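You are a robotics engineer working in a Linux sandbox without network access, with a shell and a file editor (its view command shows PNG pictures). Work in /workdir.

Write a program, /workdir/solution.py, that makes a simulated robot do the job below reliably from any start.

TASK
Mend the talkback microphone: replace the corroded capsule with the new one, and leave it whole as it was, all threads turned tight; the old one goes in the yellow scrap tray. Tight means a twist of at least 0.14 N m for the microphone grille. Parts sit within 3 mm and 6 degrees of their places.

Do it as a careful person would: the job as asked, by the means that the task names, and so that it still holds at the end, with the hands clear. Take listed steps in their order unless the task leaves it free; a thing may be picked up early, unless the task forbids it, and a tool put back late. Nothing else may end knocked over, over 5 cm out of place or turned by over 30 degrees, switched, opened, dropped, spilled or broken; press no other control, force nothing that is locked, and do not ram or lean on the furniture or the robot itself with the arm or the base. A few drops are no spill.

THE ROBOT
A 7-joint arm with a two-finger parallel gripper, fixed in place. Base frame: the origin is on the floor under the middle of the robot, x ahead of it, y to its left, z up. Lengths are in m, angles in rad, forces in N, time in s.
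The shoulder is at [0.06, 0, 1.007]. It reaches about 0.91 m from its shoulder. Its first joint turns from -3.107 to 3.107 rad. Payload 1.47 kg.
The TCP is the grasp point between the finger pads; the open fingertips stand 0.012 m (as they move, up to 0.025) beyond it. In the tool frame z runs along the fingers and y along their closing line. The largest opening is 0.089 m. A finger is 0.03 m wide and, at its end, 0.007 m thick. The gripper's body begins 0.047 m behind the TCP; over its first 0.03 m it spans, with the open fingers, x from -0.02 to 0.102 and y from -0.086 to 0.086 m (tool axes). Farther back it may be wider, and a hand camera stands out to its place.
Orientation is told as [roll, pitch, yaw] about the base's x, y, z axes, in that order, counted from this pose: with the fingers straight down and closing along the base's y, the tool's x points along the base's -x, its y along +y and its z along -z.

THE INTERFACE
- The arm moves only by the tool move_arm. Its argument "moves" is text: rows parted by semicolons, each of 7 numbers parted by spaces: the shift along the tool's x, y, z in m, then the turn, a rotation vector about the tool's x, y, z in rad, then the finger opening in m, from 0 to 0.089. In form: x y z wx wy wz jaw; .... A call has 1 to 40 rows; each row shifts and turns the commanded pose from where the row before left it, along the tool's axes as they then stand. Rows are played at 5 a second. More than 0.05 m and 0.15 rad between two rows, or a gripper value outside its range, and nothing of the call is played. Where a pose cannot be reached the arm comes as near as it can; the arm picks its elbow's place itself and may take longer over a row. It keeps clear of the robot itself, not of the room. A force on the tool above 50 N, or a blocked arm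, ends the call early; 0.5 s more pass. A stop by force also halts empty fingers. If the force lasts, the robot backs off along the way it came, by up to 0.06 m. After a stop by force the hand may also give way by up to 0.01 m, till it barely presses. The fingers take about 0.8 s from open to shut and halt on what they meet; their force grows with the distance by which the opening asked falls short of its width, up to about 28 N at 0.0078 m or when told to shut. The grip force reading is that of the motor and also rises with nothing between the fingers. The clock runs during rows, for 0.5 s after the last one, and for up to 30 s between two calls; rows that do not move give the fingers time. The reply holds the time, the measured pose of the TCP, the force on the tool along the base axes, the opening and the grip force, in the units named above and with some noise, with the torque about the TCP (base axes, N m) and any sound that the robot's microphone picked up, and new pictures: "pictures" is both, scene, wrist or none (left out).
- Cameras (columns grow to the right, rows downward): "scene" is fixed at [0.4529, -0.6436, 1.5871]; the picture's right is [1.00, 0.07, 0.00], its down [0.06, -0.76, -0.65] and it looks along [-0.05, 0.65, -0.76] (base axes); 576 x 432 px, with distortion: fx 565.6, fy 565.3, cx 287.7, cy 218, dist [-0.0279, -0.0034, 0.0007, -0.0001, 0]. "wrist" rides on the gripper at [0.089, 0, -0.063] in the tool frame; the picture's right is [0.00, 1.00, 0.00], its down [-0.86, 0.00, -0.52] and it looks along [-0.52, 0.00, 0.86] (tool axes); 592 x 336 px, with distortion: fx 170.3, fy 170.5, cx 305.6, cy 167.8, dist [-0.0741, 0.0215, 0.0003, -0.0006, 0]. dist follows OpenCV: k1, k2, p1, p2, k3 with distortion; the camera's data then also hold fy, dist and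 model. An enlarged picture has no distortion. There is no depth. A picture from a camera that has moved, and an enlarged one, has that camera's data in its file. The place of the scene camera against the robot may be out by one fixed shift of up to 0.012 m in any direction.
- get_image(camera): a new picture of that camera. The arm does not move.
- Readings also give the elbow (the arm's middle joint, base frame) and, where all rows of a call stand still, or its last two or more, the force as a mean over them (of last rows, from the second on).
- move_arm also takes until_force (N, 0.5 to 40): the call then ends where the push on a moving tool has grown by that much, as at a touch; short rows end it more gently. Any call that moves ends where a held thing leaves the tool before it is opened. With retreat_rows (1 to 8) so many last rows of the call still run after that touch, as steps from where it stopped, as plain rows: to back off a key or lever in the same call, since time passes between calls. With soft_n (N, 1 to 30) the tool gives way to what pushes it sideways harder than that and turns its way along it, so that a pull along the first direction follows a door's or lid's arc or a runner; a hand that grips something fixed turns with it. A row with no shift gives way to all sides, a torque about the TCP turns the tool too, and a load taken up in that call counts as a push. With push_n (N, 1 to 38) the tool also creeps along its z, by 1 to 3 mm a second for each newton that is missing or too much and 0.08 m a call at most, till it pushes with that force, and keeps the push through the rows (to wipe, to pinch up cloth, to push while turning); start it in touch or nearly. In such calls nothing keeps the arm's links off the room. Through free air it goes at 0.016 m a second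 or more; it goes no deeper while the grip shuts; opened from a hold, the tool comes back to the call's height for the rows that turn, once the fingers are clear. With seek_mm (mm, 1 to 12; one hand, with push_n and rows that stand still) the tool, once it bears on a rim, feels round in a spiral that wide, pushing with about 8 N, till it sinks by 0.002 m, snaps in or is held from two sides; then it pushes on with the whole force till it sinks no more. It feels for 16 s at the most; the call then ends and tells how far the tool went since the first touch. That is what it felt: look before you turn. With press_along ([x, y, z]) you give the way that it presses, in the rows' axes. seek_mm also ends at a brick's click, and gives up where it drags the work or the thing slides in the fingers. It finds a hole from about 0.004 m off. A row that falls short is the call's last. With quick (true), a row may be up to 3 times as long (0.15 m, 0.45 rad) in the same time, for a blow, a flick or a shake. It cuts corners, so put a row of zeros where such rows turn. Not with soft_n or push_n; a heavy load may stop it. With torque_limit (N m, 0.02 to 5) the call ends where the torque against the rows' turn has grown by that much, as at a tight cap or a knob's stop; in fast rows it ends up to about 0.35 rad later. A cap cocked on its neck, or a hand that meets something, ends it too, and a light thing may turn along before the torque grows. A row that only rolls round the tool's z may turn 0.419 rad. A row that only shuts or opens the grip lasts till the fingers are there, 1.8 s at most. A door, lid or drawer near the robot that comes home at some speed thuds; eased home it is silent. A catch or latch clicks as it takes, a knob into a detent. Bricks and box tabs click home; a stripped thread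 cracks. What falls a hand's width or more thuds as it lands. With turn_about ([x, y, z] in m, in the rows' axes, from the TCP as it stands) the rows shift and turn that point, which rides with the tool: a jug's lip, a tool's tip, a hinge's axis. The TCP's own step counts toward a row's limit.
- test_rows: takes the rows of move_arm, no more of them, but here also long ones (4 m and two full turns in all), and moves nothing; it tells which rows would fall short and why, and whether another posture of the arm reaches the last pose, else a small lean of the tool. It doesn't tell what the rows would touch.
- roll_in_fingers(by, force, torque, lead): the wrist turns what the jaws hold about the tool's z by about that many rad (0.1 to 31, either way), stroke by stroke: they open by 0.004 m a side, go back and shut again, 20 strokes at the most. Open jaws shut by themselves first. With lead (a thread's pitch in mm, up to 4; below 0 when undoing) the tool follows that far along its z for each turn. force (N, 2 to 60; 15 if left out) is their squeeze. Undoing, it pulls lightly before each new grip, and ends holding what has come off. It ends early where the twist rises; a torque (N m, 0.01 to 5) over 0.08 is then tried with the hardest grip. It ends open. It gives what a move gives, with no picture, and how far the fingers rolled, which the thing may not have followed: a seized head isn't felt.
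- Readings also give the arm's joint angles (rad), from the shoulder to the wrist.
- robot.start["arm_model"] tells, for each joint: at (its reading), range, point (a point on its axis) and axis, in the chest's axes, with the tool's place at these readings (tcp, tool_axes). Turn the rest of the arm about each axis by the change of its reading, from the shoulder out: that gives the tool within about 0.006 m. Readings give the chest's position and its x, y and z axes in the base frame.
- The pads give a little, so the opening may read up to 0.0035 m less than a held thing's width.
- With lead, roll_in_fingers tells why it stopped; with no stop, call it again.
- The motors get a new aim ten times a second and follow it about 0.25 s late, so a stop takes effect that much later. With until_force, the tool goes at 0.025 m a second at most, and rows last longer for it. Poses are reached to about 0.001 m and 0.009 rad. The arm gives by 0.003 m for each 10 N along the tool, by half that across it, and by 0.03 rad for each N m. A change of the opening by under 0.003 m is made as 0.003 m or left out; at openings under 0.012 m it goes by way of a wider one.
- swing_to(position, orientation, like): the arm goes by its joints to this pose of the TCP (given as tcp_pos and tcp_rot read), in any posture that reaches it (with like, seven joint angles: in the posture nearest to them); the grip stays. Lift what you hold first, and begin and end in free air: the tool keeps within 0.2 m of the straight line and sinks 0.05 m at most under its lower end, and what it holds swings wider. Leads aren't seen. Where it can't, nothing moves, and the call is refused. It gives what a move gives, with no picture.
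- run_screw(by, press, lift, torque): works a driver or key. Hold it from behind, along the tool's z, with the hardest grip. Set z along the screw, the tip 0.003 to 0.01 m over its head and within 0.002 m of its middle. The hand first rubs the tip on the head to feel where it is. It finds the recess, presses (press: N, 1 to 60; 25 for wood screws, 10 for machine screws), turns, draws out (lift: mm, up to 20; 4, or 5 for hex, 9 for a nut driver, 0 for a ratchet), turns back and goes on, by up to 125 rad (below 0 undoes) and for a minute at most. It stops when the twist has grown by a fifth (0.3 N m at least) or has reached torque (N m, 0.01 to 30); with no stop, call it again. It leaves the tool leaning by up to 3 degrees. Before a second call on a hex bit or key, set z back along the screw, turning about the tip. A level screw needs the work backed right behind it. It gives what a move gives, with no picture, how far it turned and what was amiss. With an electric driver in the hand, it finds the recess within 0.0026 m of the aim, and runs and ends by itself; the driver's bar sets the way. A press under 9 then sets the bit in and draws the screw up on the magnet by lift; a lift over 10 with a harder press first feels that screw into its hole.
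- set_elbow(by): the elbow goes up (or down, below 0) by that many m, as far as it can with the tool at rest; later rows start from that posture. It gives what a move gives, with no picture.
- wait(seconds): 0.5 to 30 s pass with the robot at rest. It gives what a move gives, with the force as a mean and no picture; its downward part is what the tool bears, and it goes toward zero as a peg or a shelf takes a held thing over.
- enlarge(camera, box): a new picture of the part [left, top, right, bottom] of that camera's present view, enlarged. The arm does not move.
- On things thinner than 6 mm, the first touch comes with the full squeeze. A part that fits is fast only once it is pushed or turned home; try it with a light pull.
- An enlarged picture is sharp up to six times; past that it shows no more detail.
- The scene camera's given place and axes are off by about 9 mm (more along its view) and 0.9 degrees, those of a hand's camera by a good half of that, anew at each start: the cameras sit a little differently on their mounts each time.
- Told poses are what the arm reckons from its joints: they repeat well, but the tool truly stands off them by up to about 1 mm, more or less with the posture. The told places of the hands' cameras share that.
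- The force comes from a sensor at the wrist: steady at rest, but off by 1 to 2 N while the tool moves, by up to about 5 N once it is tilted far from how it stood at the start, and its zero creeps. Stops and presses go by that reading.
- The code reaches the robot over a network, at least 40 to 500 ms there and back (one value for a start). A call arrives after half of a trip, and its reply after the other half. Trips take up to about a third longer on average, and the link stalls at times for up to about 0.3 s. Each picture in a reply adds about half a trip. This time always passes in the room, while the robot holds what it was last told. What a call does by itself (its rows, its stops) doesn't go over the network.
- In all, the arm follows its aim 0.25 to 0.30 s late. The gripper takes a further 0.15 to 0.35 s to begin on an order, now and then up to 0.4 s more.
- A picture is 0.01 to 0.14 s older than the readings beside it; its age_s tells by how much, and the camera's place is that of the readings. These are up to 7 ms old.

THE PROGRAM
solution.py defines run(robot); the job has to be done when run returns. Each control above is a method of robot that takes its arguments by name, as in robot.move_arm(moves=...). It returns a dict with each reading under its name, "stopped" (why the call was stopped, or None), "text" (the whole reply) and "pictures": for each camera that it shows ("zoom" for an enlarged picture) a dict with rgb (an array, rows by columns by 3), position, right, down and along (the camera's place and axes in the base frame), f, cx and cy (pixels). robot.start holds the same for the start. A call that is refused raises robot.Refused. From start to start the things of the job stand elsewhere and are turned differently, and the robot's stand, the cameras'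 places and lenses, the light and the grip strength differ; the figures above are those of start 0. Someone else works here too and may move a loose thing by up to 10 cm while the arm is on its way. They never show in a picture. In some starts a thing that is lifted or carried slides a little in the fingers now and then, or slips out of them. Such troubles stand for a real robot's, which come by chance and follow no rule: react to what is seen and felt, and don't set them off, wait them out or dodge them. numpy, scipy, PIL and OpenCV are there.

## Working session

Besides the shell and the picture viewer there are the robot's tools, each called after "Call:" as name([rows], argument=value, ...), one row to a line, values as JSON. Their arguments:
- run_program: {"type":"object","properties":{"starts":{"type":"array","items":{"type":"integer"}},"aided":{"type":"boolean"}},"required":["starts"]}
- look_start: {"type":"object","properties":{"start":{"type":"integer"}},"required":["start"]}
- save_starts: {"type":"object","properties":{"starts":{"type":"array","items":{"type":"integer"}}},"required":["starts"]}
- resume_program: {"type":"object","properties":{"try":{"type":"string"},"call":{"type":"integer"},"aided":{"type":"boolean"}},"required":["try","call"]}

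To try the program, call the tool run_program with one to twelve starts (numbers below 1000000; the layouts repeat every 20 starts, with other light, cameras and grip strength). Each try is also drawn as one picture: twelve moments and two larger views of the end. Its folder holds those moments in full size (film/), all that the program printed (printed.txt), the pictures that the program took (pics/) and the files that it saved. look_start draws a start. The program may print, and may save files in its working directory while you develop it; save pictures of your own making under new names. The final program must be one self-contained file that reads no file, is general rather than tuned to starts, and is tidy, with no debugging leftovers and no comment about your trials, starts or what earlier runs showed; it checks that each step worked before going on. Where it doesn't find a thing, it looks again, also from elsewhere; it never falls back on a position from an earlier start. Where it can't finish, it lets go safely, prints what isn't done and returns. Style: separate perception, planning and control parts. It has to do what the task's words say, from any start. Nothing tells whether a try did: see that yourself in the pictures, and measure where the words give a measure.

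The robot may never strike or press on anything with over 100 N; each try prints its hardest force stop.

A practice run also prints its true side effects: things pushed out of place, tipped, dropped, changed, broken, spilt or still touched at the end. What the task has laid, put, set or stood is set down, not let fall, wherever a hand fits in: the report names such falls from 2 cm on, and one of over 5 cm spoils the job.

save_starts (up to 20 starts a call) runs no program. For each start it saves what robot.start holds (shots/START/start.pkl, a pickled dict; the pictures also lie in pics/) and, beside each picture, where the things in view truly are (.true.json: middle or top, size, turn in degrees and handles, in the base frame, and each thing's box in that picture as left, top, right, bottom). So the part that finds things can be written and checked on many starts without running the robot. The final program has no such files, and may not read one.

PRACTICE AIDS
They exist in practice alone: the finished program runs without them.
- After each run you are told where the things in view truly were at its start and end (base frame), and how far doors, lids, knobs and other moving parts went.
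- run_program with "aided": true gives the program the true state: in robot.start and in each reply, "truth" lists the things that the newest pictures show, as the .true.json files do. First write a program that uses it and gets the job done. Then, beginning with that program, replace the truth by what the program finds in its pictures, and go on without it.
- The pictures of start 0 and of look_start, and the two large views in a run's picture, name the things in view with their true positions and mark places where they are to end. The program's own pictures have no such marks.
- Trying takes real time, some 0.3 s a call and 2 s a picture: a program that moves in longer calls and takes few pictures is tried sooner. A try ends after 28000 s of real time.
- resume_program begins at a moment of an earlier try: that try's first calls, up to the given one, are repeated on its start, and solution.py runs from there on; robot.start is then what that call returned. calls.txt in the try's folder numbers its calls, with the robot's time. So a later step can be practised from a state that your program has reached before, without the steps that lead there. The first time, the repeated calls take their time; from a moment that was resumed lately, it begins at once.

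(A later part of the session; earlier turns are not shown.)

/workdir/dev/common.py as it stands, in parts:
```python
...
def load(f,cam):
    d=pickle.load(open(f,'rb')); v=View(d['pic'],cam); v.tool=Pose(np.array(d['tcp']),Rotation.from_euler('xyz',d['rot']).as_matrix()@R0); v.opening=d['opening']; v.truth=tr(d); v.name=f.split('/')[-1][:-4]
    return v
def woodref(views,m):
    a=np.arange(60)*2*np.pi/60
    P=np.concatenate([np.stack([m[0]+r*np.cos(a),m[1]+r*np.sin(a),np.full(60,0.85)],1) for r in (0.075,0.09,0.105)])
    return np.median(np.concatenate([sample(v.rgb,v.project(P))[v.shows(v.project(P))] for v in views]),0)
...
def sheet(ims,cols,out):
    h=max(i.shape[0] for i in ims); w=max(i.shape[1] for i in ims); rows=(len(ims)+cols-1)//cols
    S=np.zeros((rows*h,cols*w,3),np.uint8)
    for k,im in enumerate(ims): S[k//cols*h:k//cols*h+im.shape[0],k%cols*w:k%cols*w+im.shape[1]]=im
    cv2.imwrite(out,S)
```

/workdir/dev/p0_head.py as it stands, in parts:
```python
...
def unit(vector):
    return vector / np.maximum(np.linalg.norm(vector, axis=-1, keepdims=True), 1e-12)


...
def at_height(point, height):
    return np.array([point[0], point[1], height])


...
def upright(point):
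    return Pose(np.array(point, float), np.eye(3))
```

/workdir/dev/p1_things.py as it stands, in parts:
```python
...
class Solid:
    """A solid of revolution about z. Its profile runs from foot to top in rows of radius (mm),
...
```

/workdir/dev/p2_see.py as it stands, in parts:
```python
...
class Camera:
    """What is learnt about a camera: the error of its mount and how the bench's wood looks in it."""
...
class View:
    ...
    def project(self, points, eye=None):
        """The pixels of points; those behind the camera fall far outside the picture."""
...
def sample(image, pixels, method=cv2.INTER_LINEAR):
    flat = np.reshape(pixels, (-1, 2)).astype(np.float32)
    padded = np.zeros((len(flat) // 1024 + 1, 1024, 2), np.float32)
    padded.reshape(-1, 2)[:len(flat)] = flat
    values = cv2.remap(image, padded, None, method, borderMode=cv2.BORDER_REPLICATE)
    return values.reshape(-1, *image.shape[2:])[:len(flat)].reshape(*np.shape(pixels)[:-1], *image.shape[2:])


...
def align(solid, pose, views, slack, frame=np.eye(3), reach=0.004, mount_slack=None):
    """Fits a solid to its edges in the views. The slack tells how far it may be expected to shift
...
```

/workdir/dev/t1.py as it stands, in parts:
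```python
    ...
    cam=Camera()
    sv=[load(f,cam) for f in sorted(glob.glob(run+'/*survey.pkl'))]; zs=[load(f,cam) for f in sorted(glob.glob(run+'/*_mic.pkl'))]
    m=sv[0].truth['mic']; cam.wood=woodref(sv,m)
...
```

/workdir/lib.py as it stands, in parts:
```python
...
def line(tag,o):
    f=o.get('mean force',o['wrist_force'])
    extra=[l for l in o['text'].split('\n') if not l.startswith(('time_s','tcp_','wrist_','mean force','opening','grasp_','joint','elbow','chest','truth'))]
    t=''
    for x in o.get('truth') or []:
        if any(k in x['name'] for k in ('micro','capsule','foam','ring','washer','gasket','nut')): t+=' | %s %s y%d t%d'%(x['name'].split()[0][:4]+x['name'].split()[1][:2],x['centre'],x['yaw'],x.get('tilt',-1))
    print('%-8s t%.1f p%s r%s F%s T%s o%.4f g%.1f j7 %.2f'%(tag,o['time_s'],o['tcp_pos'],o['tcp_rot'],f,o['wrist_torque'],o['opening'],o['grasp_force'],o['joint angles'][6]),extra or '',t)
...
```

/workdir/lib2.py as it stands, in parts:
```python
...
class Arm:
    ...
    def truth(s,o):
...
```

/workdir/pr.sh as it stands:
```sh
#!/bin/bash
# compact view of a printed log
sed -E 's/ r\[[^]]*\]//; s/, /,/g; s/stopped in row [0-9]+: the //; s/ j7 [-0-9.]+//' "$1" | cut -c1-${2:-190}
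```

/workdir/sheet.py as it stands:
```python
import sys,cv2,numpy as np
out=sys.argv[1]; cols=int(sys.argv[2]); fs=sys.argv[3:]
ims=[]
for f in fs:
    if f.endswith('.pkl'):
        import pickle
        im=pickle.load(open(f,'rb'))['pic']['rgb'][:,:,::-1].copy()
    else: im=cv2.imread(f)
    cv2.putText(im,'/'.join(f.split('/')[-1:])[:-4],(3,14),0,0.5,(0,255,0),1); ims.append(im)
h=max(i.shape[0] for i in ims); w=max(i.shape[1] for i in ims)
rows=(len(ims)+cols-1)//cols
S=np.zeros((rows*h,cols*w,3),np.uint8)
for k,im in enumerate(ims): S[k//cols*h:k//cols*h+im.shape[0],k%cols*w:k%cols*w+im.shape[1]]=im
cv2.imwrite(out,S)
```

Call:
run_program(starts=[150,153,167,171,172,174,176,179], aided=true)

```text
start 150: the program ran to its end; ended at 413 s after 189 calls; force stops 0; side effects: none; picture: runs/016_start150/film.png
truly, at the start (base frame, m): talkback microphone middle [0.532, -0.352, 0.916], turned -124.0 degrees; new capsule middle [0.496, -0.179, 0.865], turned 16.0 degrees; microphone grille middle [0.532, -0.352, 0.996], turned -124.0 degrees; yellow scrap tray top [0.651, -0.169, 0.854], turned -135.0 degrees; yellow scrap tray middle [0.651, -0.169, 0.862], turned -135.0 degrees
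truly, at the end (base frame, m): talkback microphone middle [0.532, -0.352, 0.916], turned -126.0 degrees; foam liner middle [0.532, -0.351, 0.994], turned -32.0 degrees; microphone grille middle [0.532, -0.352, 0.996], turned -81.0 degrees; corroded capsule middle [0.651, -0.17, 0.869], turned 112.0 degrees; yellow scrap tray top [0.651, -0.169, 0.854], turned -135.0 degrees; pickup bobbin middle [0.622, -0.452, 0.858], turned 35.0 degrees; vacuum tube middle [0.729, -0.345, 0.884], turned -135.0 degrees; pickup bobbin middle [0.552, -0.523, 0.858], turned 49.0 degrees; pickup winder reset button middle [0.695, -0.532, 0.924], slid to -0.0 (shut 0.0, open 0.003); pickup winder start button middle [0.667, -0.56, 0.924], slid to -0.0 (shut 0.0, open 0.003); vacuum tube middle [0.762, -0.313, 0.884], turned -135.0 degrees; yellow scrap tray middle [0.651, -0.169, 0.862], turned -135.0 degrees; tube tester test button middle [0.799, -0.438, 0.934], slid to -0.0 (shut 0.0, open 0.003); pickup winder turns knob middle [0.64, -0.611, 0.929], turned to 0.0 degrees (shut 0.0, open 270.0); copper wire spool middle [0.478, -0.597, 0.87], turned -45.0 degrees; vacuum tube middle [0.794, -0.28, 0.884], turned -135.0 degrees
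truly, parts that move: pickup winder reset button slides from 0 (shut) to 3 (open) mm: -0 at the start, -0 to -0 on the way, -0 at the end; pickup winder start button slides from 0 (shut) to 3 (open) mm: -0 at the start, -0 to -0 on the way, -0 at the end; tube tester test button slides from 0 (shut) to 3 (open) mm: -0 at the start, -0 to -0 on the way, -0 at the end; pickup winder turns knob turns from 0 (shut) to 270 (open) degrees: 0 at the start, 0 to 0 on the way, 0 at the end; pickup winder speed knob turns from 0 (shut) to 270 (open) degrees: 0 at the start, 0 to 0 on the way, 0 at the end; pickup winder power switch turns from 0 (shut) to 50 (open) degrees: -0 at the start, -0 to -0 on the way, -0 at the end; tube tester heater knob turns from 0 (shut) to 270 (open) degrees: 0 at the start, 0 to 0 on the way, 0 at the end

start 153: the program ran to its end; ended at 404 s after 190 calls; force stops 0; side effects: none; picture: runs/016_start153/film.png
truly, at the start (base frame, m): talkback microphone middle [0.485, -0.333, 0.916], turned 153.0 degrees; new capsule middle [0.417, -0.538, 0.865], turned 78.0 degrees; microphone grille middle [0.485, -0.333, 0.996], turned 153.0 degrees; yellow scrap tray top [0.615, -0.205, 0.854], turned -135.0 degrees
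truly, at the end (base frame, m): talkback microphone middle [0.485, -0.332, 0.916], turned 149.0 degrees; foam liner middle [0.484, -0.333, 0.994], turned -120.0 degrees; microphone grille middle [0.485, -0.332, 0.996], turned -171.0 degrees; corroded capsule middle [0.615, -0.206, 0.869], turned 35.0 degrees; yellow scrap tray top [0.615, -0.205, 0.854], turned -135.0 degrees; yellow scrap tray middle [0.615, -0.205, 0.862], turned -135.0 degrees; pickup bobbin middle [0.587, -0.488, 0.858], turned 35.0 degrees; vacuum tube middle [0.694, -0.381, 0.884], turned -135.0 degrees; vacuum tube middle [0.726, -0.349, 0.884], turned -135.0 degrees; pickup bobbin middle [0.516, -0.559, 0.858], turned 49.0 degrees; pickup winder reset button middle [0.66, -0.568, 0.924], slid to -0.0 (shut 0.0, open 0.003); vacuum tube middle [0.759, -0.316, 0.884], turned -135.0 degrees; tube holder block middle [0.742, -0.332, 0.86], turned -45.0 degrees; pickup winder start button middle [0.631, -0.596, 0.924], slid to -0.0 (shut 0.0, open 0.003); tube tester test button middle [0.764, -0.474, 0.934], slid to -0.0 (shut 0.0, open 0.003); vacuum tube middle [0.791, -0.284, 0.884], turned -135.0 degrees
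truly, parts that move: pickup winder reset button slides from 0 (shut) to 3 (open) mm: -0 at the start, -0 to -0 on the way, -0 at the end; pickup winder start button slides from 0 (shut) to 3 (open) mm: -0 at the start, -0 to -0 on the way, -0 at the end; tube tester test button slides from 0 (shut) to 3 (open) mm: -0 at the start, -0 to -0 on the way, -0 at the end; pickup winder turns knob turns from 0 (shut) to 270 (open) degrees: 0 at the start, 0 to 0 on the way, 0 at the end; pickup winder speed knob turns from 0 (shut) to 270 (open) degrees: 0 at the start, 0 to 0 on the way, 0 at the end; soldering station heat knob turns from 0 (shut) to 270 (open) degrees: 0 at the start, 0 to 0 on the way, 0 at the end; soldering station power switch turns from 0 (shut) to 50 (open) degrees: -0 at the start, -0 to -0 on the way, -0 at the end; tube tester heater knob turns from 0 (shut) to 270 (open) degrees: 0 at the start, 0 to 0 on the way, 0 at the end

start 167: the program ran to its end; ended at 354 s after 174 calls; force stops 0; side effects: none; picture: runs/016_start167/film.png
truly, at the start (base frame, m): talkback microphone middle [0.551, -0.23, 0.916], turned -122.0 degrees; new capsule middle [0.513, -0.387, 0.865], turned 68.0 degrees; microphone grille middle [0.551, -0.23, 0.996], turned -122.0 degrees; yellow scrap tray top [0.686, -0.134, 0.854], turned -135.0 degrees
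truly, at the end (base frame, m): talkback microphone middle [0.551, -0.23, 0.916], turned -122.0 degrees; foam liner middle [0.55, -0.231, 0.994], turned -31.0 degrees; microphone grille middle [0.551, -0.23, 0.996], turned -69.0 degrees; corroded capsule middle [0.686, -0.134, 0.869], turned 105.0 degrees; yellow scrap tray top [0.686, -0.134, 0.854], turned -135.0 degrees; yellow scrap tray middle [0.686, -0.134, 0.862], turned -135.0 degrees; vacuum tube middle [0.765, -0.31, 0.884], turned -135.0 degrees; pickup bobbin middle [0.658, -0.417, 0.858], turned 35.0 degrees; vacuum tube middle [0.797, -0.278, 0.884], turned -135.0 degrees; vacuum tube middle [0.83, -0.245, 0.884], turned -135.0 degrees; pickup bobbin middle [0.587, -0.488, 0.858], turned 49.0 degrees; tube holder block middle [0.813, -0.261, 0.86], turned -45.0 degrees; pickup winder reset button middle [0.731, -0.497, 0.924], slid to -0.0 (shut 0.0, open 0.003); tube tester test button middle [0.835, -0.403, 0.934], slid to -0.0 (shut 0.0, open 0.003); vacuum tube middle [0.862, -0.212, 0.884], turned -135.0 degrees; pickup winder start button middle [0.702, -0.525, 0.924], slid to -0.0 (shut 0.0, open 0.003)
truly, parts that move: pickup winder reset button slides from 0 (shut) to 3 (open) mm: -0 at the start, -0 to -0 on the way, -0 at the end; tube tester test button slides from 0 (shut) to 3 (open) mm: -0 at the start, -0 to -0 on the way, -0 at the end; pickup winder start button slides from 0 (shut) to 3 (open) mm: -0 at the start, -0 to -0 on the way, -0 at the end; pickup winder turns knob turns from 0 (shut) to 270 (open) degrees: 0 at the start, 0 to 0 on the way, 0 at the end; pickup winder speed knob turns from 0 (shut) to 270 (open) degrees: 0 at the start, 0 to 0 on the way, 0 at the end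; pickup winder power switch turns from 0 (shut) to 50 (open) degrees: -0 at the start, -0 to -0 on the way, -0 at the end; soldering station heat knob turns from 0 (shut) to 270 (open) degrees: 0 at the start, 0 to 0 on the way, 0 at the end; tube tester heater knob turns from 0 (shut) to 270 (open) degrees: 0 at the start, 0 to 0 on the way, 0 at the end

start 171: the program ran to its end; ended at 363 s after 173 calls; force stops 0; side effects: none; picture: runs/016_start171/film.png
truly, at the start (base frame, m): talkback microphone middle [0.484, -0.211, 0.916], turned -114.0 degrees; new capsule middle [0.321, -0.413, 0.865], turned -28.0 degrees; microphone grille middle [0.484, -0.211, 0.996], turned -114.0 degrees; yellow scrap tray top [0.615, -0.134, 0.854], turned -135.0 degrees
truly, at the end (base frame, m): talkback microphone middle [0.483, -0.211, 0.916], turned -116.0 degrees; foam liner middle [0.483, -0.212, 0.994], turned -16.0 degrees; microphone grille middle [0.483, -0.211, 0.996], turned -86.0 degrees; corroded capsule middle [0.615, -0.134, 0.869], turned 111.0 degrees; yellow scrap tray top [0.615, -0.134, 0.854], turned -135.0 degrees; yellow scrap tray middle [0.615, -0.134, 0.862], turned -135.0 degrees; vacuum tube middle [0.694, -0.31, 0.884], turned -135.0 degrees; vacuum tube middle [0.726, -0.278, 0.884], turned -135.0 degrees; pickup bobbin middle [0.587, -0.417, 0.858], turned 35.0 degrees; vacuum tube middle [0.759, -0.245, 0.884], turned -135.0 degrees; tube holder block middle [0.743, -0.261, 0.86], turned -45.0 degrees; pickup bobbin middle [0.516, -0.488, 0.858], turned 49.0 degrees; vacuum tube middle [0.791, -0.213, 0.884], turned -135.0 degrees; tube tester test button middle [0.764, -0.403, 0.934], slid to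 -0.0 (shut 0.0, open 0.003); pickup winder reset button middle [0.66, -0.497, 0.924], slid to -0.0 (shut 0.0, open 0.003); pickup winder start button middle [0.632, -0.525, 0.924], slid to -0.0 (shut 0.0, open 0.003)
truly, parts that move: tube tester test button slides from 0 (shut) to 3 (open) mm: -0 at the start, -0 to -0 on the way, -0 at the end; pickup winder reset button slides from 0 (shut) to 3 (open) mm: -0 at the start, -0 to -0 on the way, -0 at the end; pickup winder start button slides from 0 (shut) to 3 (open) mm: -0 at the start, -0 to -0 on the way, -0 at the end; tube tester heater knob turns from 0 (shut) to 270 (open) degrees: 0 at the start, 0 to 0 on the way, 0 at the end; pickup winder turns knob turns from 0 (shut) to 270 (open) degrees: 0 at the start, 0 to 0 on the way, 0 at the end; pickup winder speed knob turns from 0 (shut) to 270 (open) degrees: 0 at the start, 0 to 0 on the way, 0 at the end; pickup winder power switch turns from 0 (shut) to 50 (open) degrees: -0 at the start, -0 to -0 on the way, -0 at the end; soldering station power switch turns from 0 (shut) to 50 (open) degrees: -0 at the start, -0 to -0 on the way, -0 at the end

start 172: the program ran to its end; ended at 391 s after 196 calls; force stops 0; side effects: none; picture: runs/016_start172/film.png
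truly, at the start (base frame, m): talkback microphone middle [0.301, -0.38, 0.916], turned -130.0 degrees; new capsule middle [0.299, -0.186, 0.865], turned -25.0 degrees; microphone grille middle [0.301, -0.38, 0.996], turned -130.0 degrees; yellow scrap tray top [0.401, -0.231, 0.854], turned -154.0 degrees; copper wire spool middle [0.336, -0.527, 0.87], turned -45.0 degrees; pickup bobbin middle [0.41, -0.452, 0.858], turned 49.0 degrees; pickup winder power switch middle [0.416, -0.616, 0.934], turned to -0.0 degrees (shut 0.0, open 50.0); yellow scrap tray middle [0.401, -0.231, 0.862], turned -154.0 degrees; pickup winder speed knob middle [0.456, -0.583, 0.929], turned to 0.0 degrees (shut 0.0, open 270.0); cross screwdriver middle [0.269, -0.622, 0.865], turned -35.0 degrees; pickup winder turns knob middle [0.499, -0.541, 0.929], turned to 0.0 degrees (shut 0.0, open 270.0); pickup winder start button middle [0.526, -0.49, 0.924], slid to -0.0 (shut 0.0, open 0.003); pickup bobbin middle [0.481, -0.382, 0.858], turned 35.0 degrees
truly, at the end (base frame, m): talkback microphone middle [0.301, -0.38, 0.916], turned -134.0 degrees; foam liner middle [0.301, -0.38, 0.994], turned -43.0 degrees; microphone grille middle [0.301, -0.38, 0.996], turned -89.0 degrees; corroded capsule middle [0.408, -0.236, 0.869], turned 105.0 degrees; yellow scrap tray top [0.41, -0.236, 0.854], turned -156.0 degrees; pickup bobbin middle [0.41, -0.452, 0.858], turned 49.0 degrees; copper wire spool middle [0.336, -0.527, 0.87], turned -45.0 degrees; pickup bobbin middle [0.481, -0.382, 0.858], turned 35.0 degrees; yellow scrap tray middle [0.41, -0.236, 0.862], turned -156.0 degrees; pickup winder start button middle [0.526, -0.49, 0.924], slid to -0.0 (shut 0.0, open 0.003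); pickup winder turns knob middle [0.499, -0.541, 0.929], turned to 0.0 degrees (shut 0.0, open 270.0); pickup winder speed knob middle [0.456, -0.583, 0.929], turned to 0.0 degrees (shut 0.0, open 270.0); pickup winder power switch middle [0.416, -0.616, 0.934], turned to -0.0 degrees (shut 0.0, open 50.0); pickup winder reset button middle [0.554, -0.462, 0.924], slid to -0.0 (shut 0.0, open 0.003); cross screwdriver middle [0.269, -0.622, 0.865], turned -35.0 degrees; pickup winder middle [0.538, -0.58, 0.899], turned -135.0 degrees
truly, parts that move: pickup winder power switch turns from 0 (shut) to 50 (open) degrees: -0 at the start, -0 to -0 on the way, -0 at the end; pickup winder speed knob turns from 0 (shut) to 270 (open) degrees: 0 at the start, 0 to 0 on the way, 0 at the end; pickup winder turns knob turns from 0 (shut) to 270 (open) degrees: 0 at the start, 0 to 0 on the way, 0 at the end; pickup winder start button slides from 0 (shut) to 3 (open) mm: -0 at the start, -0 to -0 on the way, -0 at the end; pickup winder reset button slides from 0 (shut) to 3 (open) mm: -0 at the start, -0 to -0 on the way, -0 at the end; soldering station heat knob turns from 0 (shut) to 270 (open) degrees: 0 at the start, 0 to 0 on the way, 0 at the end

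start 174: the program ran to its end; ended at 357 s after 169 calls; force stops 0; side effects: none; picture: runs/016_start174/film.png
truly, at the start (base frame, m): talkback microphone middle [0.585, -0.204, 0.916], turned -121.0 degrees; new capsule middle [0.435, -0.314, 0.865], turned -100.0 degrees; microphone grille middle [0.585, -0.204, 0.996], turned -121.0 degrees; yellow scrap tray top [0.721, -0.099, 0.854], turned -135.0 degrees
truly, at the end (base frame, m): talkback microphone middle [0.585, -0.204, 0.916], turned -121.0 degrees; foam liner middle [0.585, -0.205, 0.994], turned -31.0 degrees; microphone grille middle [0.585, -0.204, 0.996], turned -109.0 degrees; corroded capsule middle [0.721, -0.097, 0.869], turned 98.0 degrees; yellow scrap tray top [0.721, -0.099, 0.854], turned -135.0 degrees; yellow scrap tray middle [0.721, -0.099, 0.862], turned -135.0 degrees; vacuum tube middle [0.8, -0.275, 0.884], turned -135.0 degrees; pickup bobbin middle [0.693, -0.382, 0.858], turned 35.0 degrees; vacuum tube middle [0.832, -0.242, 0.884], turned -135.0 degrees; pickup bobbin middle [0.622, -0.452, 0.858], turned 49.0 degrees; vacuum tube middle [0.865, -0.21, 0.884], turned -135.0 degrees; tube holder block middle [0.849, -0.226, 0.86], turned -45.0 degrees; pickup winder reset button middle [0.766, -0.461, 0.924], slid to -0.0 (shut 0.0, open 0.003); tube tester test button middle [0.87, -0.367, 0.934], slid to -0.0 (shut 0.0, open 0.003); pickup winder start button middle [0.738, -0.49, 0.924], slid to -0.0 (shut 0.0, open 0.003); vacuum tube middle [0.897, -0.177, 0.884], turned -135.0 degrees
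truly, parts that move: pickup winder reset button slides from 0 (shut) to 3 (open) mm: -0 at the start, -0 to -0 on the way, -0 at the end; tube tester test button slides from 0 (shut) to 3 (open) mm: -0 at the start, -0 to -0 on the way, -0 at the end; pickup winder start button slides from 0 (shut) to 3 (open) mm: -0 at the start, -0 to -0 on the way, -0 at the end; pickup winder turns knob turns from 0 (shut) to 270 (open) degrees: 0 at the start, 0 to 0 on the way, 0 at the end; pickup winder speed knob turns from 0 (shut) to 270 (open) degrees: 0 at the start, 0 to 0 on the way, 0 at the end; soldering station heat knob turns from 0 (shut) to 270 (open) degrees: 0 at the start, 0 to 0 on the way, 0 at the end; tube tester heater knob turns from 0 (shut) to 270 (open) degrees: 0 at the start, 0 to 0 on the way, 0 at the end

start 176: the program ran to its end; ended at 344 s after 171 calls; force stops 0; side effects: none; picture: runs/016_start176/film.png
truly, at the start (base frame, m): talkback microphone middle [0.593, -0.221, 0.916], turned -163.0 degrees; new capsule middle [0.731, -0.194, 0.865], turned -123.0 degrees; microphone grille middle [0.593, -0.221, 0.996], turned -163.0 degrees; yellow scrap tray top [0.757, -0.063, 0.854], turned -135.0 degrees
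truly, at the end (base frame, m): talkback microphone middle [0.593, -0.221, 0.916], turned -165.0 degrees; foam liner middle [0.593, -0.222, 0.994], turned -73.0 degrees; microphone grille middle [0.593, -0.221, 0.996], turned -136.0 degrees; corroded capsule middle [0.758, -0.063, 0.869], turned 56.0 degrees; yellow scrap tray top [0.757, -0.063, 0.854], turned -135.0 degrees; pickup bobbin middle [0.728, -0.346, 0.858], turned 35.0 degrees; pickup bobbin middle [0.658, -0.417, 0.858], turned 49.0 degrees; vacuum tube middle [0.835, -0.239, 0.884], turned -135.0 degrees; yellow scrap tray middle [0.757, -0.063, 0.862], turned -135.0 degrees; pickup winder reset button middle [0.801, -0.426, 0.924], slid to -0.0 (shut 0.0, open 0.003); pickup winder start button middle [0.773, -0.454, 0.924], slid to -0.0 (shut 0.0, open 0.003); vacuum tube middle [0.868, -0.207, 0.884], turned -135.0 degrees; copper wire spool middle [0.584, -0.491, 0.87], turned -45.0 degrees; pickup winder turns knob middle [0.746, -0.505, 0.929], turned to 0.0 degrees (shut 0.0, open 270.0); tube tester test button middle [0.905, -0.332, 0.934], slid to -0.0 (shut 0.0, open 0.003); tube holder block middle [0.884, -0.191, 0.86], turned -45.0 degrees
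truly, parts that move: pickup winder reset button slides from 0 (shut) to 3 (open) mm: -0 at the start, -0 to -0 on the way, -0 at the end; pickup winder start button slides from 0 (shut) to 3 (open) mm: -0 at the start, -0 to -0 on the way, -0 at the end; pickup winder turns knob turns from 0 (shut) to 270 (open) degrees: 0 at the start, 0 to 0 on the way, 0 at the end; tube tester test button slides from 0 (shut) to 3 (open) mm: -0 at the start, -0 to -0 on the way, -0 at the end; pickup winder speed knob turns from 0 (shut) to 270 (open) degrees: 0 at the start, 0 to 0 on the way, 0 at the end; soldering station heat knob turns from 0 (shut) to 270 (open) degrees: 0 at the start, 0 to 0 on the way, 0 at the end; tube tester heater knob turns from 0 (shut) to 270 (open) degrees: 0 at the start, 0 to 0 on the way, 0 at the end; tube tester power switch turns from 0 (shut) to 50 (open) degrees: -0 at the start, -0 to -0 on the way, -0 at the end

start 179: the program ran to its end; ended at 391 s after 176 calls; force stops 0; side effects: none; picture: runs/016_start179/film.png
truly, at the start (base frame, m): talkback microphone middle [0.451, -0.166, 0.916], turned -132.0 degrees; new capsule middle [0.403, -0.254, 0.865], turned 142.0 degrees; microphone grille middle [0.451, -0.166, 0.996], turned -132.0 degrees; yellow scrap tray top [0.615, -0.063, 0.854], turned -135.0 degrees; yellow scrap tray middle [0.615, -0.063, 0.862], turned -135.0 degrees
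truly, at the end (base frame, m): talkback microphone middle [0.45, -0.165, 0.916], turned -136.0 degrees; foam liner middle [0.45, -0.164, 0.994], turned -147.0 degrees; new capsule middle [0.45, -0.165, 0.99], turned 131.0 degrees; microphone grille middle [0.45, -0.165, 0.996], turned -19.0 degrees; corroded capsule middle [0.615, -0.064, 0.869], turned 89.0 degrees; yellow scrap tray top [0.615, -0.063, 0.854], turned -135.0 degrees; yellow scrap tray middle [0.615, -0.063, 0.862], turned -135.0 degrees; pickup bobbin middle [0.587, -0.346, 0.858], turned 35.0 degrees; vacuum tube middle [0.694, -0.239, 0.884], turned -135.0 degrees; vacuum tube middle [0.726, -0.207, 0.884], turned -135.0 degrees; pickup bobbin middle [0.516, -0.417, 0.858], turned 49.0 degrees; vacuum tube middle [0.759, -0.174, 0.884], turned -135.0 degrees; tube holder block middle [0.743, -0.191, 0.86], turned -45.0 degrees; pickup winder reset button middle [0.66, -0.426, 0.924], slid to -0.0 (shut 0.0, open 0.003); pickup winder start button middle [0.632, -0.454, 0.924], slid to -0.0 (shut 0.0, open 0.003); tube tester test button middle [0.764, -0.332, 0.934], slid to -0.0 (shut 0.0, open 0.003)
truly, parts that move: pickup winder reset button slides from 0 (shut) to 3 (open) mm: -0 at the start, -0 to -0 on the way, -0 at the end; pickup winder start button slides from 0 (shut) to 3 (open) mm: -0 at the start, -0 to -0 on the way, -0 at the end; tube tester test button slides from 0 (shut) to 3 (open) mm: -0 at the start, -0 to -0 on the way, -0 at the end; pickup winder turns knob turns from 0 (shut) to 270 (open) degrees: 0 at the start, 0 to 0 on the way, 0 at the end; pickup winder speed knob turns from 0 (shut) to 270 (open) degrees: 0 at the start, 0 to 0 on the way, 0 at the end;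 pickup winder power switch turns from 0 (shut) to 50 (open) degrees: -0 at the start, -0 to -0 on the way, -0 at the end; soldering station heat knob turns from 0 (shut) to 270 (open) degrees: 0 at the start, 0 to 0 on the way, 0 at the end; tube tester heater knob turns from 0 (shut) to 270 (open) degrees: 0 at the start, 0 to 0 on the way, 0 at the end
```

```bash
cd /workdir; for s in 150 153 167 171 172 174 176 179; do echo == $s; grep -E "MOVED|HELD|LOST|thud|left the" runs/016_start$s/log.txt | cut -c1-150 | tr '\n' ';' | sed 's/  */ /g'; echo; done;  python sheet.py tmp/s1.png 3 runs/016_start150/*side*.pkl runs/016_start150/*hand.pkl runs/016_start153/*hand.pkl; ./pr.sh runs/016_start172/log.txt 200 | grep -B2 -A1 "|tray" | tail -12
```

```text
== 150
 HELD gri [-0.0003 0.0003 0.0001] (157.0, 0); HELD foam [ 0.0008 -0.0003 0.0205] (-117.0, 0); HELD old [0.0001 0.0001 0.0109] (112.0, 0); HELD new [-0.001 0.0002 0.0128] (-47.0, 0); HELD foam [ 0.0004 -0.0001 0.0208] (-32.0, 0); HELD gri [ 0.0008 -0.0004 0.0025] (-79.0, 0);
== 153
 HELD gri [-0.0002 0. -0.0001] (75.0, 0); HELD foam [ 0.0003 -0.0002 0.0211] (162.0, 0); HELD old [0.0004 0.0001 0.0295] (35.0, 1); HELD new [-0.0005 0.0001 0.0133] (45.0, 1); HELD foam [-0.0003 -0.0001 0.0207] (-116.0, 1); HELD gri [0. 0. 0.] (-166.0, 1);
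== 167
 HELD gri [ 0.0001 0.0002 -0.0018] (155.0, 0); HELD foam [-0.0002 0.0005 0.0217] (-127.0, 0); HELD old [ 0.0004 -0. 0.0125] (105.0, 1);MOVED new [ 0.513 -0.387 0.865] [ 0.568 -0.401 0.865];MOVED new [ 0.568 -0.401 0.865] [ 0.595 -0.408 0.865]; HELD new [ 0.0004 -0.0002 0.0138] (45.0, 1); HELD foam [0.0004 0.0002 0.0213] (-31.0, 0); HELD gri [-0.0005 0.0003 -0.001 ] (-72.0, 0);
== 171
 HELD gri [ 0.0006 -0.0008 -0.0008] (163.0, 1); HELD foam [-0.0001 -0.0007 0.022 ] (-114.0, 1); HELD old [-0.0004 -0.0003 0.0117] (111.0, 1); HELD new [0.0007 0.0001 0.0132] (-29.0, 0); HELD foam [-0.0002 0. 0.021 ] (-17.0, 0); HELD gri [0.0003 0.0006 0.0004] (-68.0, 0);
== 172
 HELD gri [-0.0008 -0.0002 -0.0014] (156.0, 1); HELD foam [-0.0008 -0.0003 0.0214] (-121.0, 0); HELD old [-0.0004 -0.0003 0.0113] (107.0, 0);MOVED new [ 0.299 -0.186 0.865] [ 0.311 -0.226 0.865];MOVED new [ 0.311 -0.226 0.865] [ 0.322 -0.261 0.865]; HELD new [-0.0002 -0. 0.0124] (82.0, 1); HELD foam [-0.0009 -0.0001 0.0204] (-39.0, 1); HELD gri [ 0.0006 0.0002 -0.0003] (-85.0, 0);
== 174
 HELD gri [-0.0006 -0.0002 -0.0012] (132.0, 0); HELD foam [0.0001 0. 0.0216] (-130.0, 0); HELD old [-0.0011 -0. 0.0129] (99.0, 1); HELD new [ 0.0004 -0.0004 0.0133] (-80.0, 0); HELD foam [ 0.0008 -0.0007 0.0206] (-30.0, 0); HELD gri [ 0.0001 0.0002 -0.0003] (-108.0, 0);
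== 176
 HELD gri [ 0.0002 0.0006 -0.0018] (108.0, 0); HELD foam [ 0.0011 -0. 0.0213] (-170.0, 1); HELD old [ 0.0002 -0.0005 0.0118] (57.0, 1); HELD new [-0.0001 -0.0001 0.0135] (-80.0, 0); HELD foam [-0.0006 -0.0005 0.021 ] (-72.0, 0); HELD gri [-0. -0. -0.0005] (-119.0, 1);
== 179
 HELD gri [ 0.0005 0.0006 -0.0013] (128.0, 0); HELD foam [0.0002 0.0001 0.0215] (-139.0, 0); HELD old [ 0.0004 -0.0003 0.0119] (89.0, 0); HELD new [-0.0014 -0.0004 0.0143] (134.0, 0); HELD foam [-0.0007 0.0001 0.0233] (-41.0, 0); HELD gri [ 0.0003 -0.0004 -0.0005] (-82.0, 0);
start   t0.0 p[0.2204,-0.3674,1.2228] F[0.0,0.1,0.0] T[0.0,0.01,0.0] o0.0888 g0.1   |mic [0.301,-0.38,0.916] y-130 t0 |new [0.299,-0.186,0.865] y-25 t0 |gri [0.301,-0.38,0.996] y-130 t0 |tray [0.401,-
go      t1.4 p[0.3009,-0.3803,1.0749] F[-0.5,-0.1,0.3] T[0.02,-0.07,-0.01] o0.0888 g0.0  
--
go      t221.8 p[0.3222,-0.2608,0.9384] F[-0.2,0.4,0.3] T[-0.07,-0.03,-0.01] o0.0499 g0.0  
  zoom 
go      t225.2 p[0.3224,-0.2609,0.8786] F[-0.2,0.2,0.3] T[-0.03,-0.03,0.01] o0.0499 g0.0   |old [0.408,-0.236,0.869] y105 t0 |tray [0.41,-0.236,0.854] y-156 t0
go+     t226.3 p[0.3216,-0.2609,0.8781] F[-0.2,0.0,0.1] T[-0.01,-0.02,0.01] o0.0499 g0.1  
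```

View /workdir/tmp/s1.png

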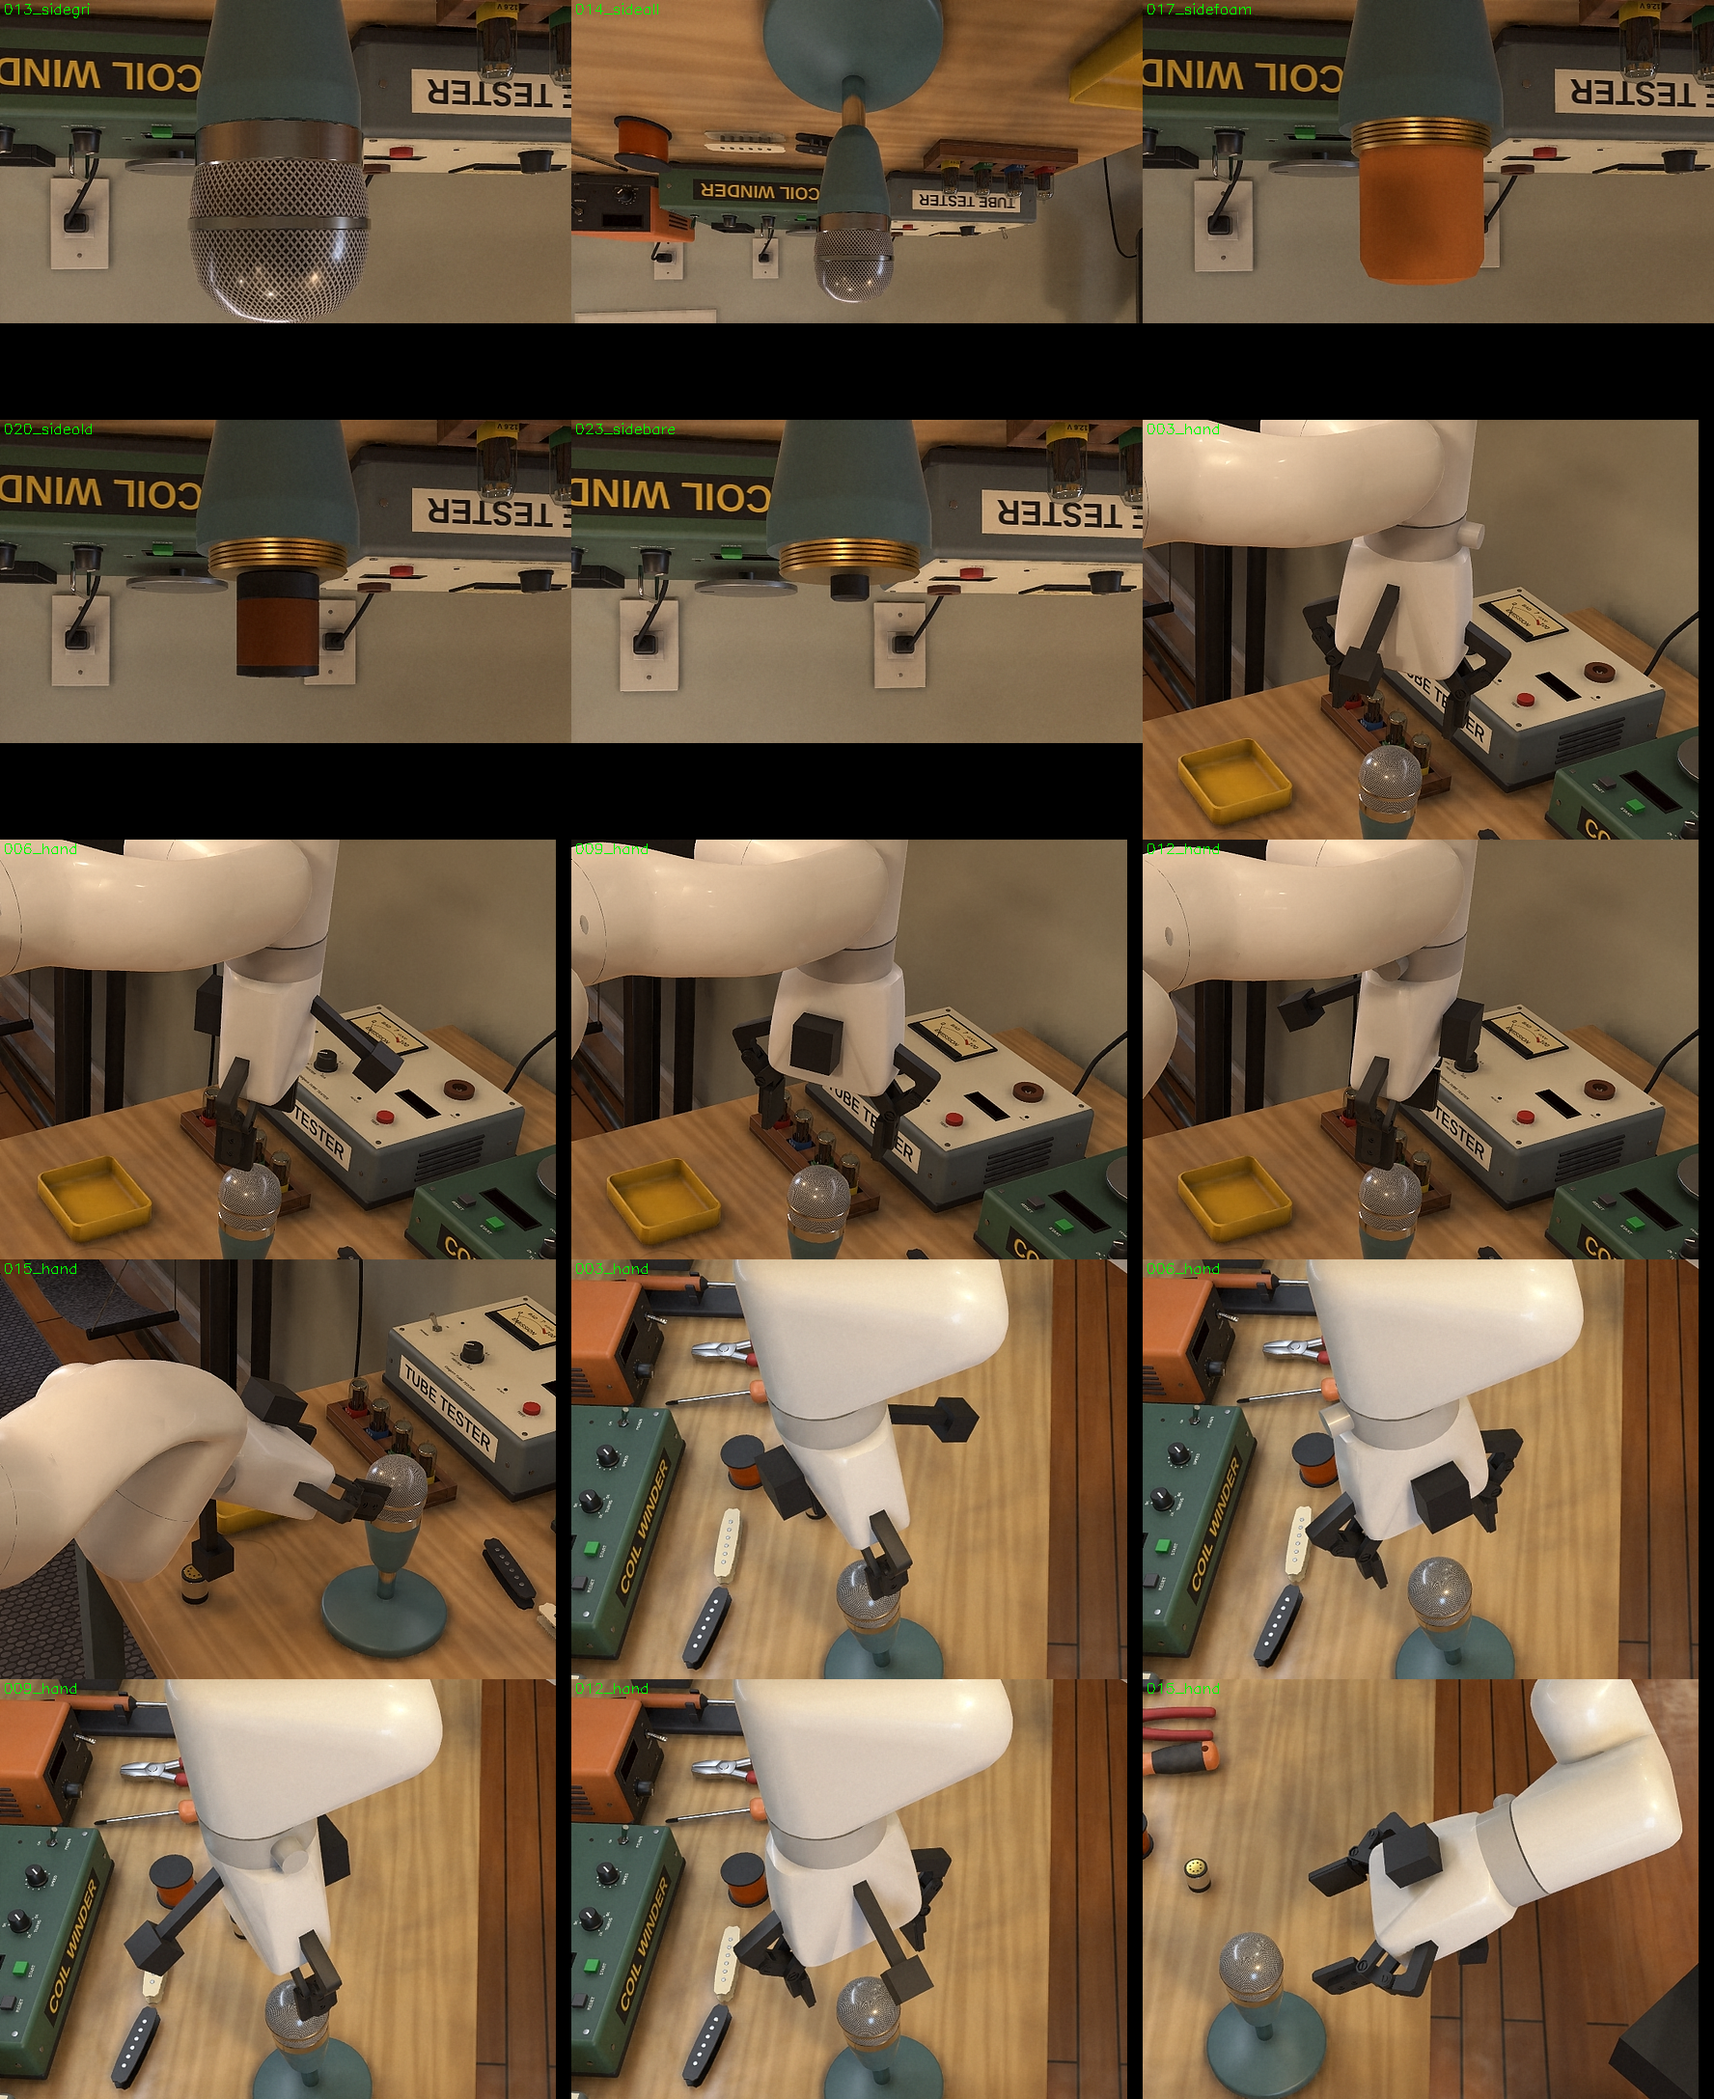

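```bash
cd /workdir; cat > dev/t2.py <<'EOF'
from common import *
ims=[]
run='runs/016_start153'
cam=Camera()
sv=[load(f,cam) for f in sorted(glob.glob(run+'/*survey.pkl'))]; zs=[load(f,cam) for f in sorted(glob.glob(run+'/*_mic.pkl'))]
m=sv[0].truth['mic']; cam.wood=woodref(sv,m)
MIC=Solid(STAND.profile[:8]+[(r,z+118,c) for r,z,c in GRILLE.profile[2:]])
f=align(MIC,upright(at_height(m,0.85)),zs,[0.01,0.01,0,0,0,0],reach=0.008,mount_slack=[0.005]*3+[0.01]*3)
print(cam.mount.point,Rotation.from_matrix(cam.mount.axes).as_rotvec())
def rect(v,z0,z1,half,k):
    d=unit((f.pose.point-v.eye.point)*[1,1,0]); s=np.cross(d,UP); print(v.name,v.eye.point-f.pose.point)
    u,z=np.meshgrid(np.arange(-half*k,half*k)/k,np.arange(z1*k,z0*k,-1)/k)
    P=f.pose.point+u[...,None]*s/1000+z[...,None]*UP/1000
    im=np.clip(sample(v.rgb,v.project(P),cv2.INTER_CUBIC)*1.3,0,255)[:,:,::-1].astype(np.uint8).copy()
    g=im.copy()
    for x in range(-half//5*5,half,5): cv2.line(g,(int((x+half)*k),0),(int((x+half)*k),9999),(255,255,255) if x%10==0 else (255,255,0),1)
    for y in range(z0//5*5,z1,5):
        cv2.line(g,(0,int((z1-y)*k)),(9999,int((z1-y)*k)),(255,255,255) if y%10==0 else (255,255,0),1)
    im=cv2.addWeighted(im,0.7,g,0.3,0)
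    for y in range(z0//10*10,z1,10): cv2.putText(im,str(y),(0,int((z1-y)*k)),0,0.4,(0,255,0))
    return im
for n in ('gri','foam','old','bare'):
    v=load(glob.glob(run+'/*side%s.pkl'%n)[0],cam); ims.append(rect(v,100,180,32,7))
v=load(glob.glob(run+'/*sideall.pkl')[0],cam); ims.append(rect(v,-5,125,62,4))
sheet(ims,3,'tmp/s1.png')
EOF
python dev/t2.py
```

```text
[-0.0016  0.0029 -0.0028] [ 0.0072 -0.0002  0.0003]
013_sidegri [-0.1376  0.1055  0.1567]
017_sidefoam [-0.1383  0.106   0.1576]
020_sideold [-0.1382  0.1049  0.1576]
023_sidebare [-0.1374  0.1055  0.1568]
014_sideall [-0.1377  0.1055  0.1567]
```

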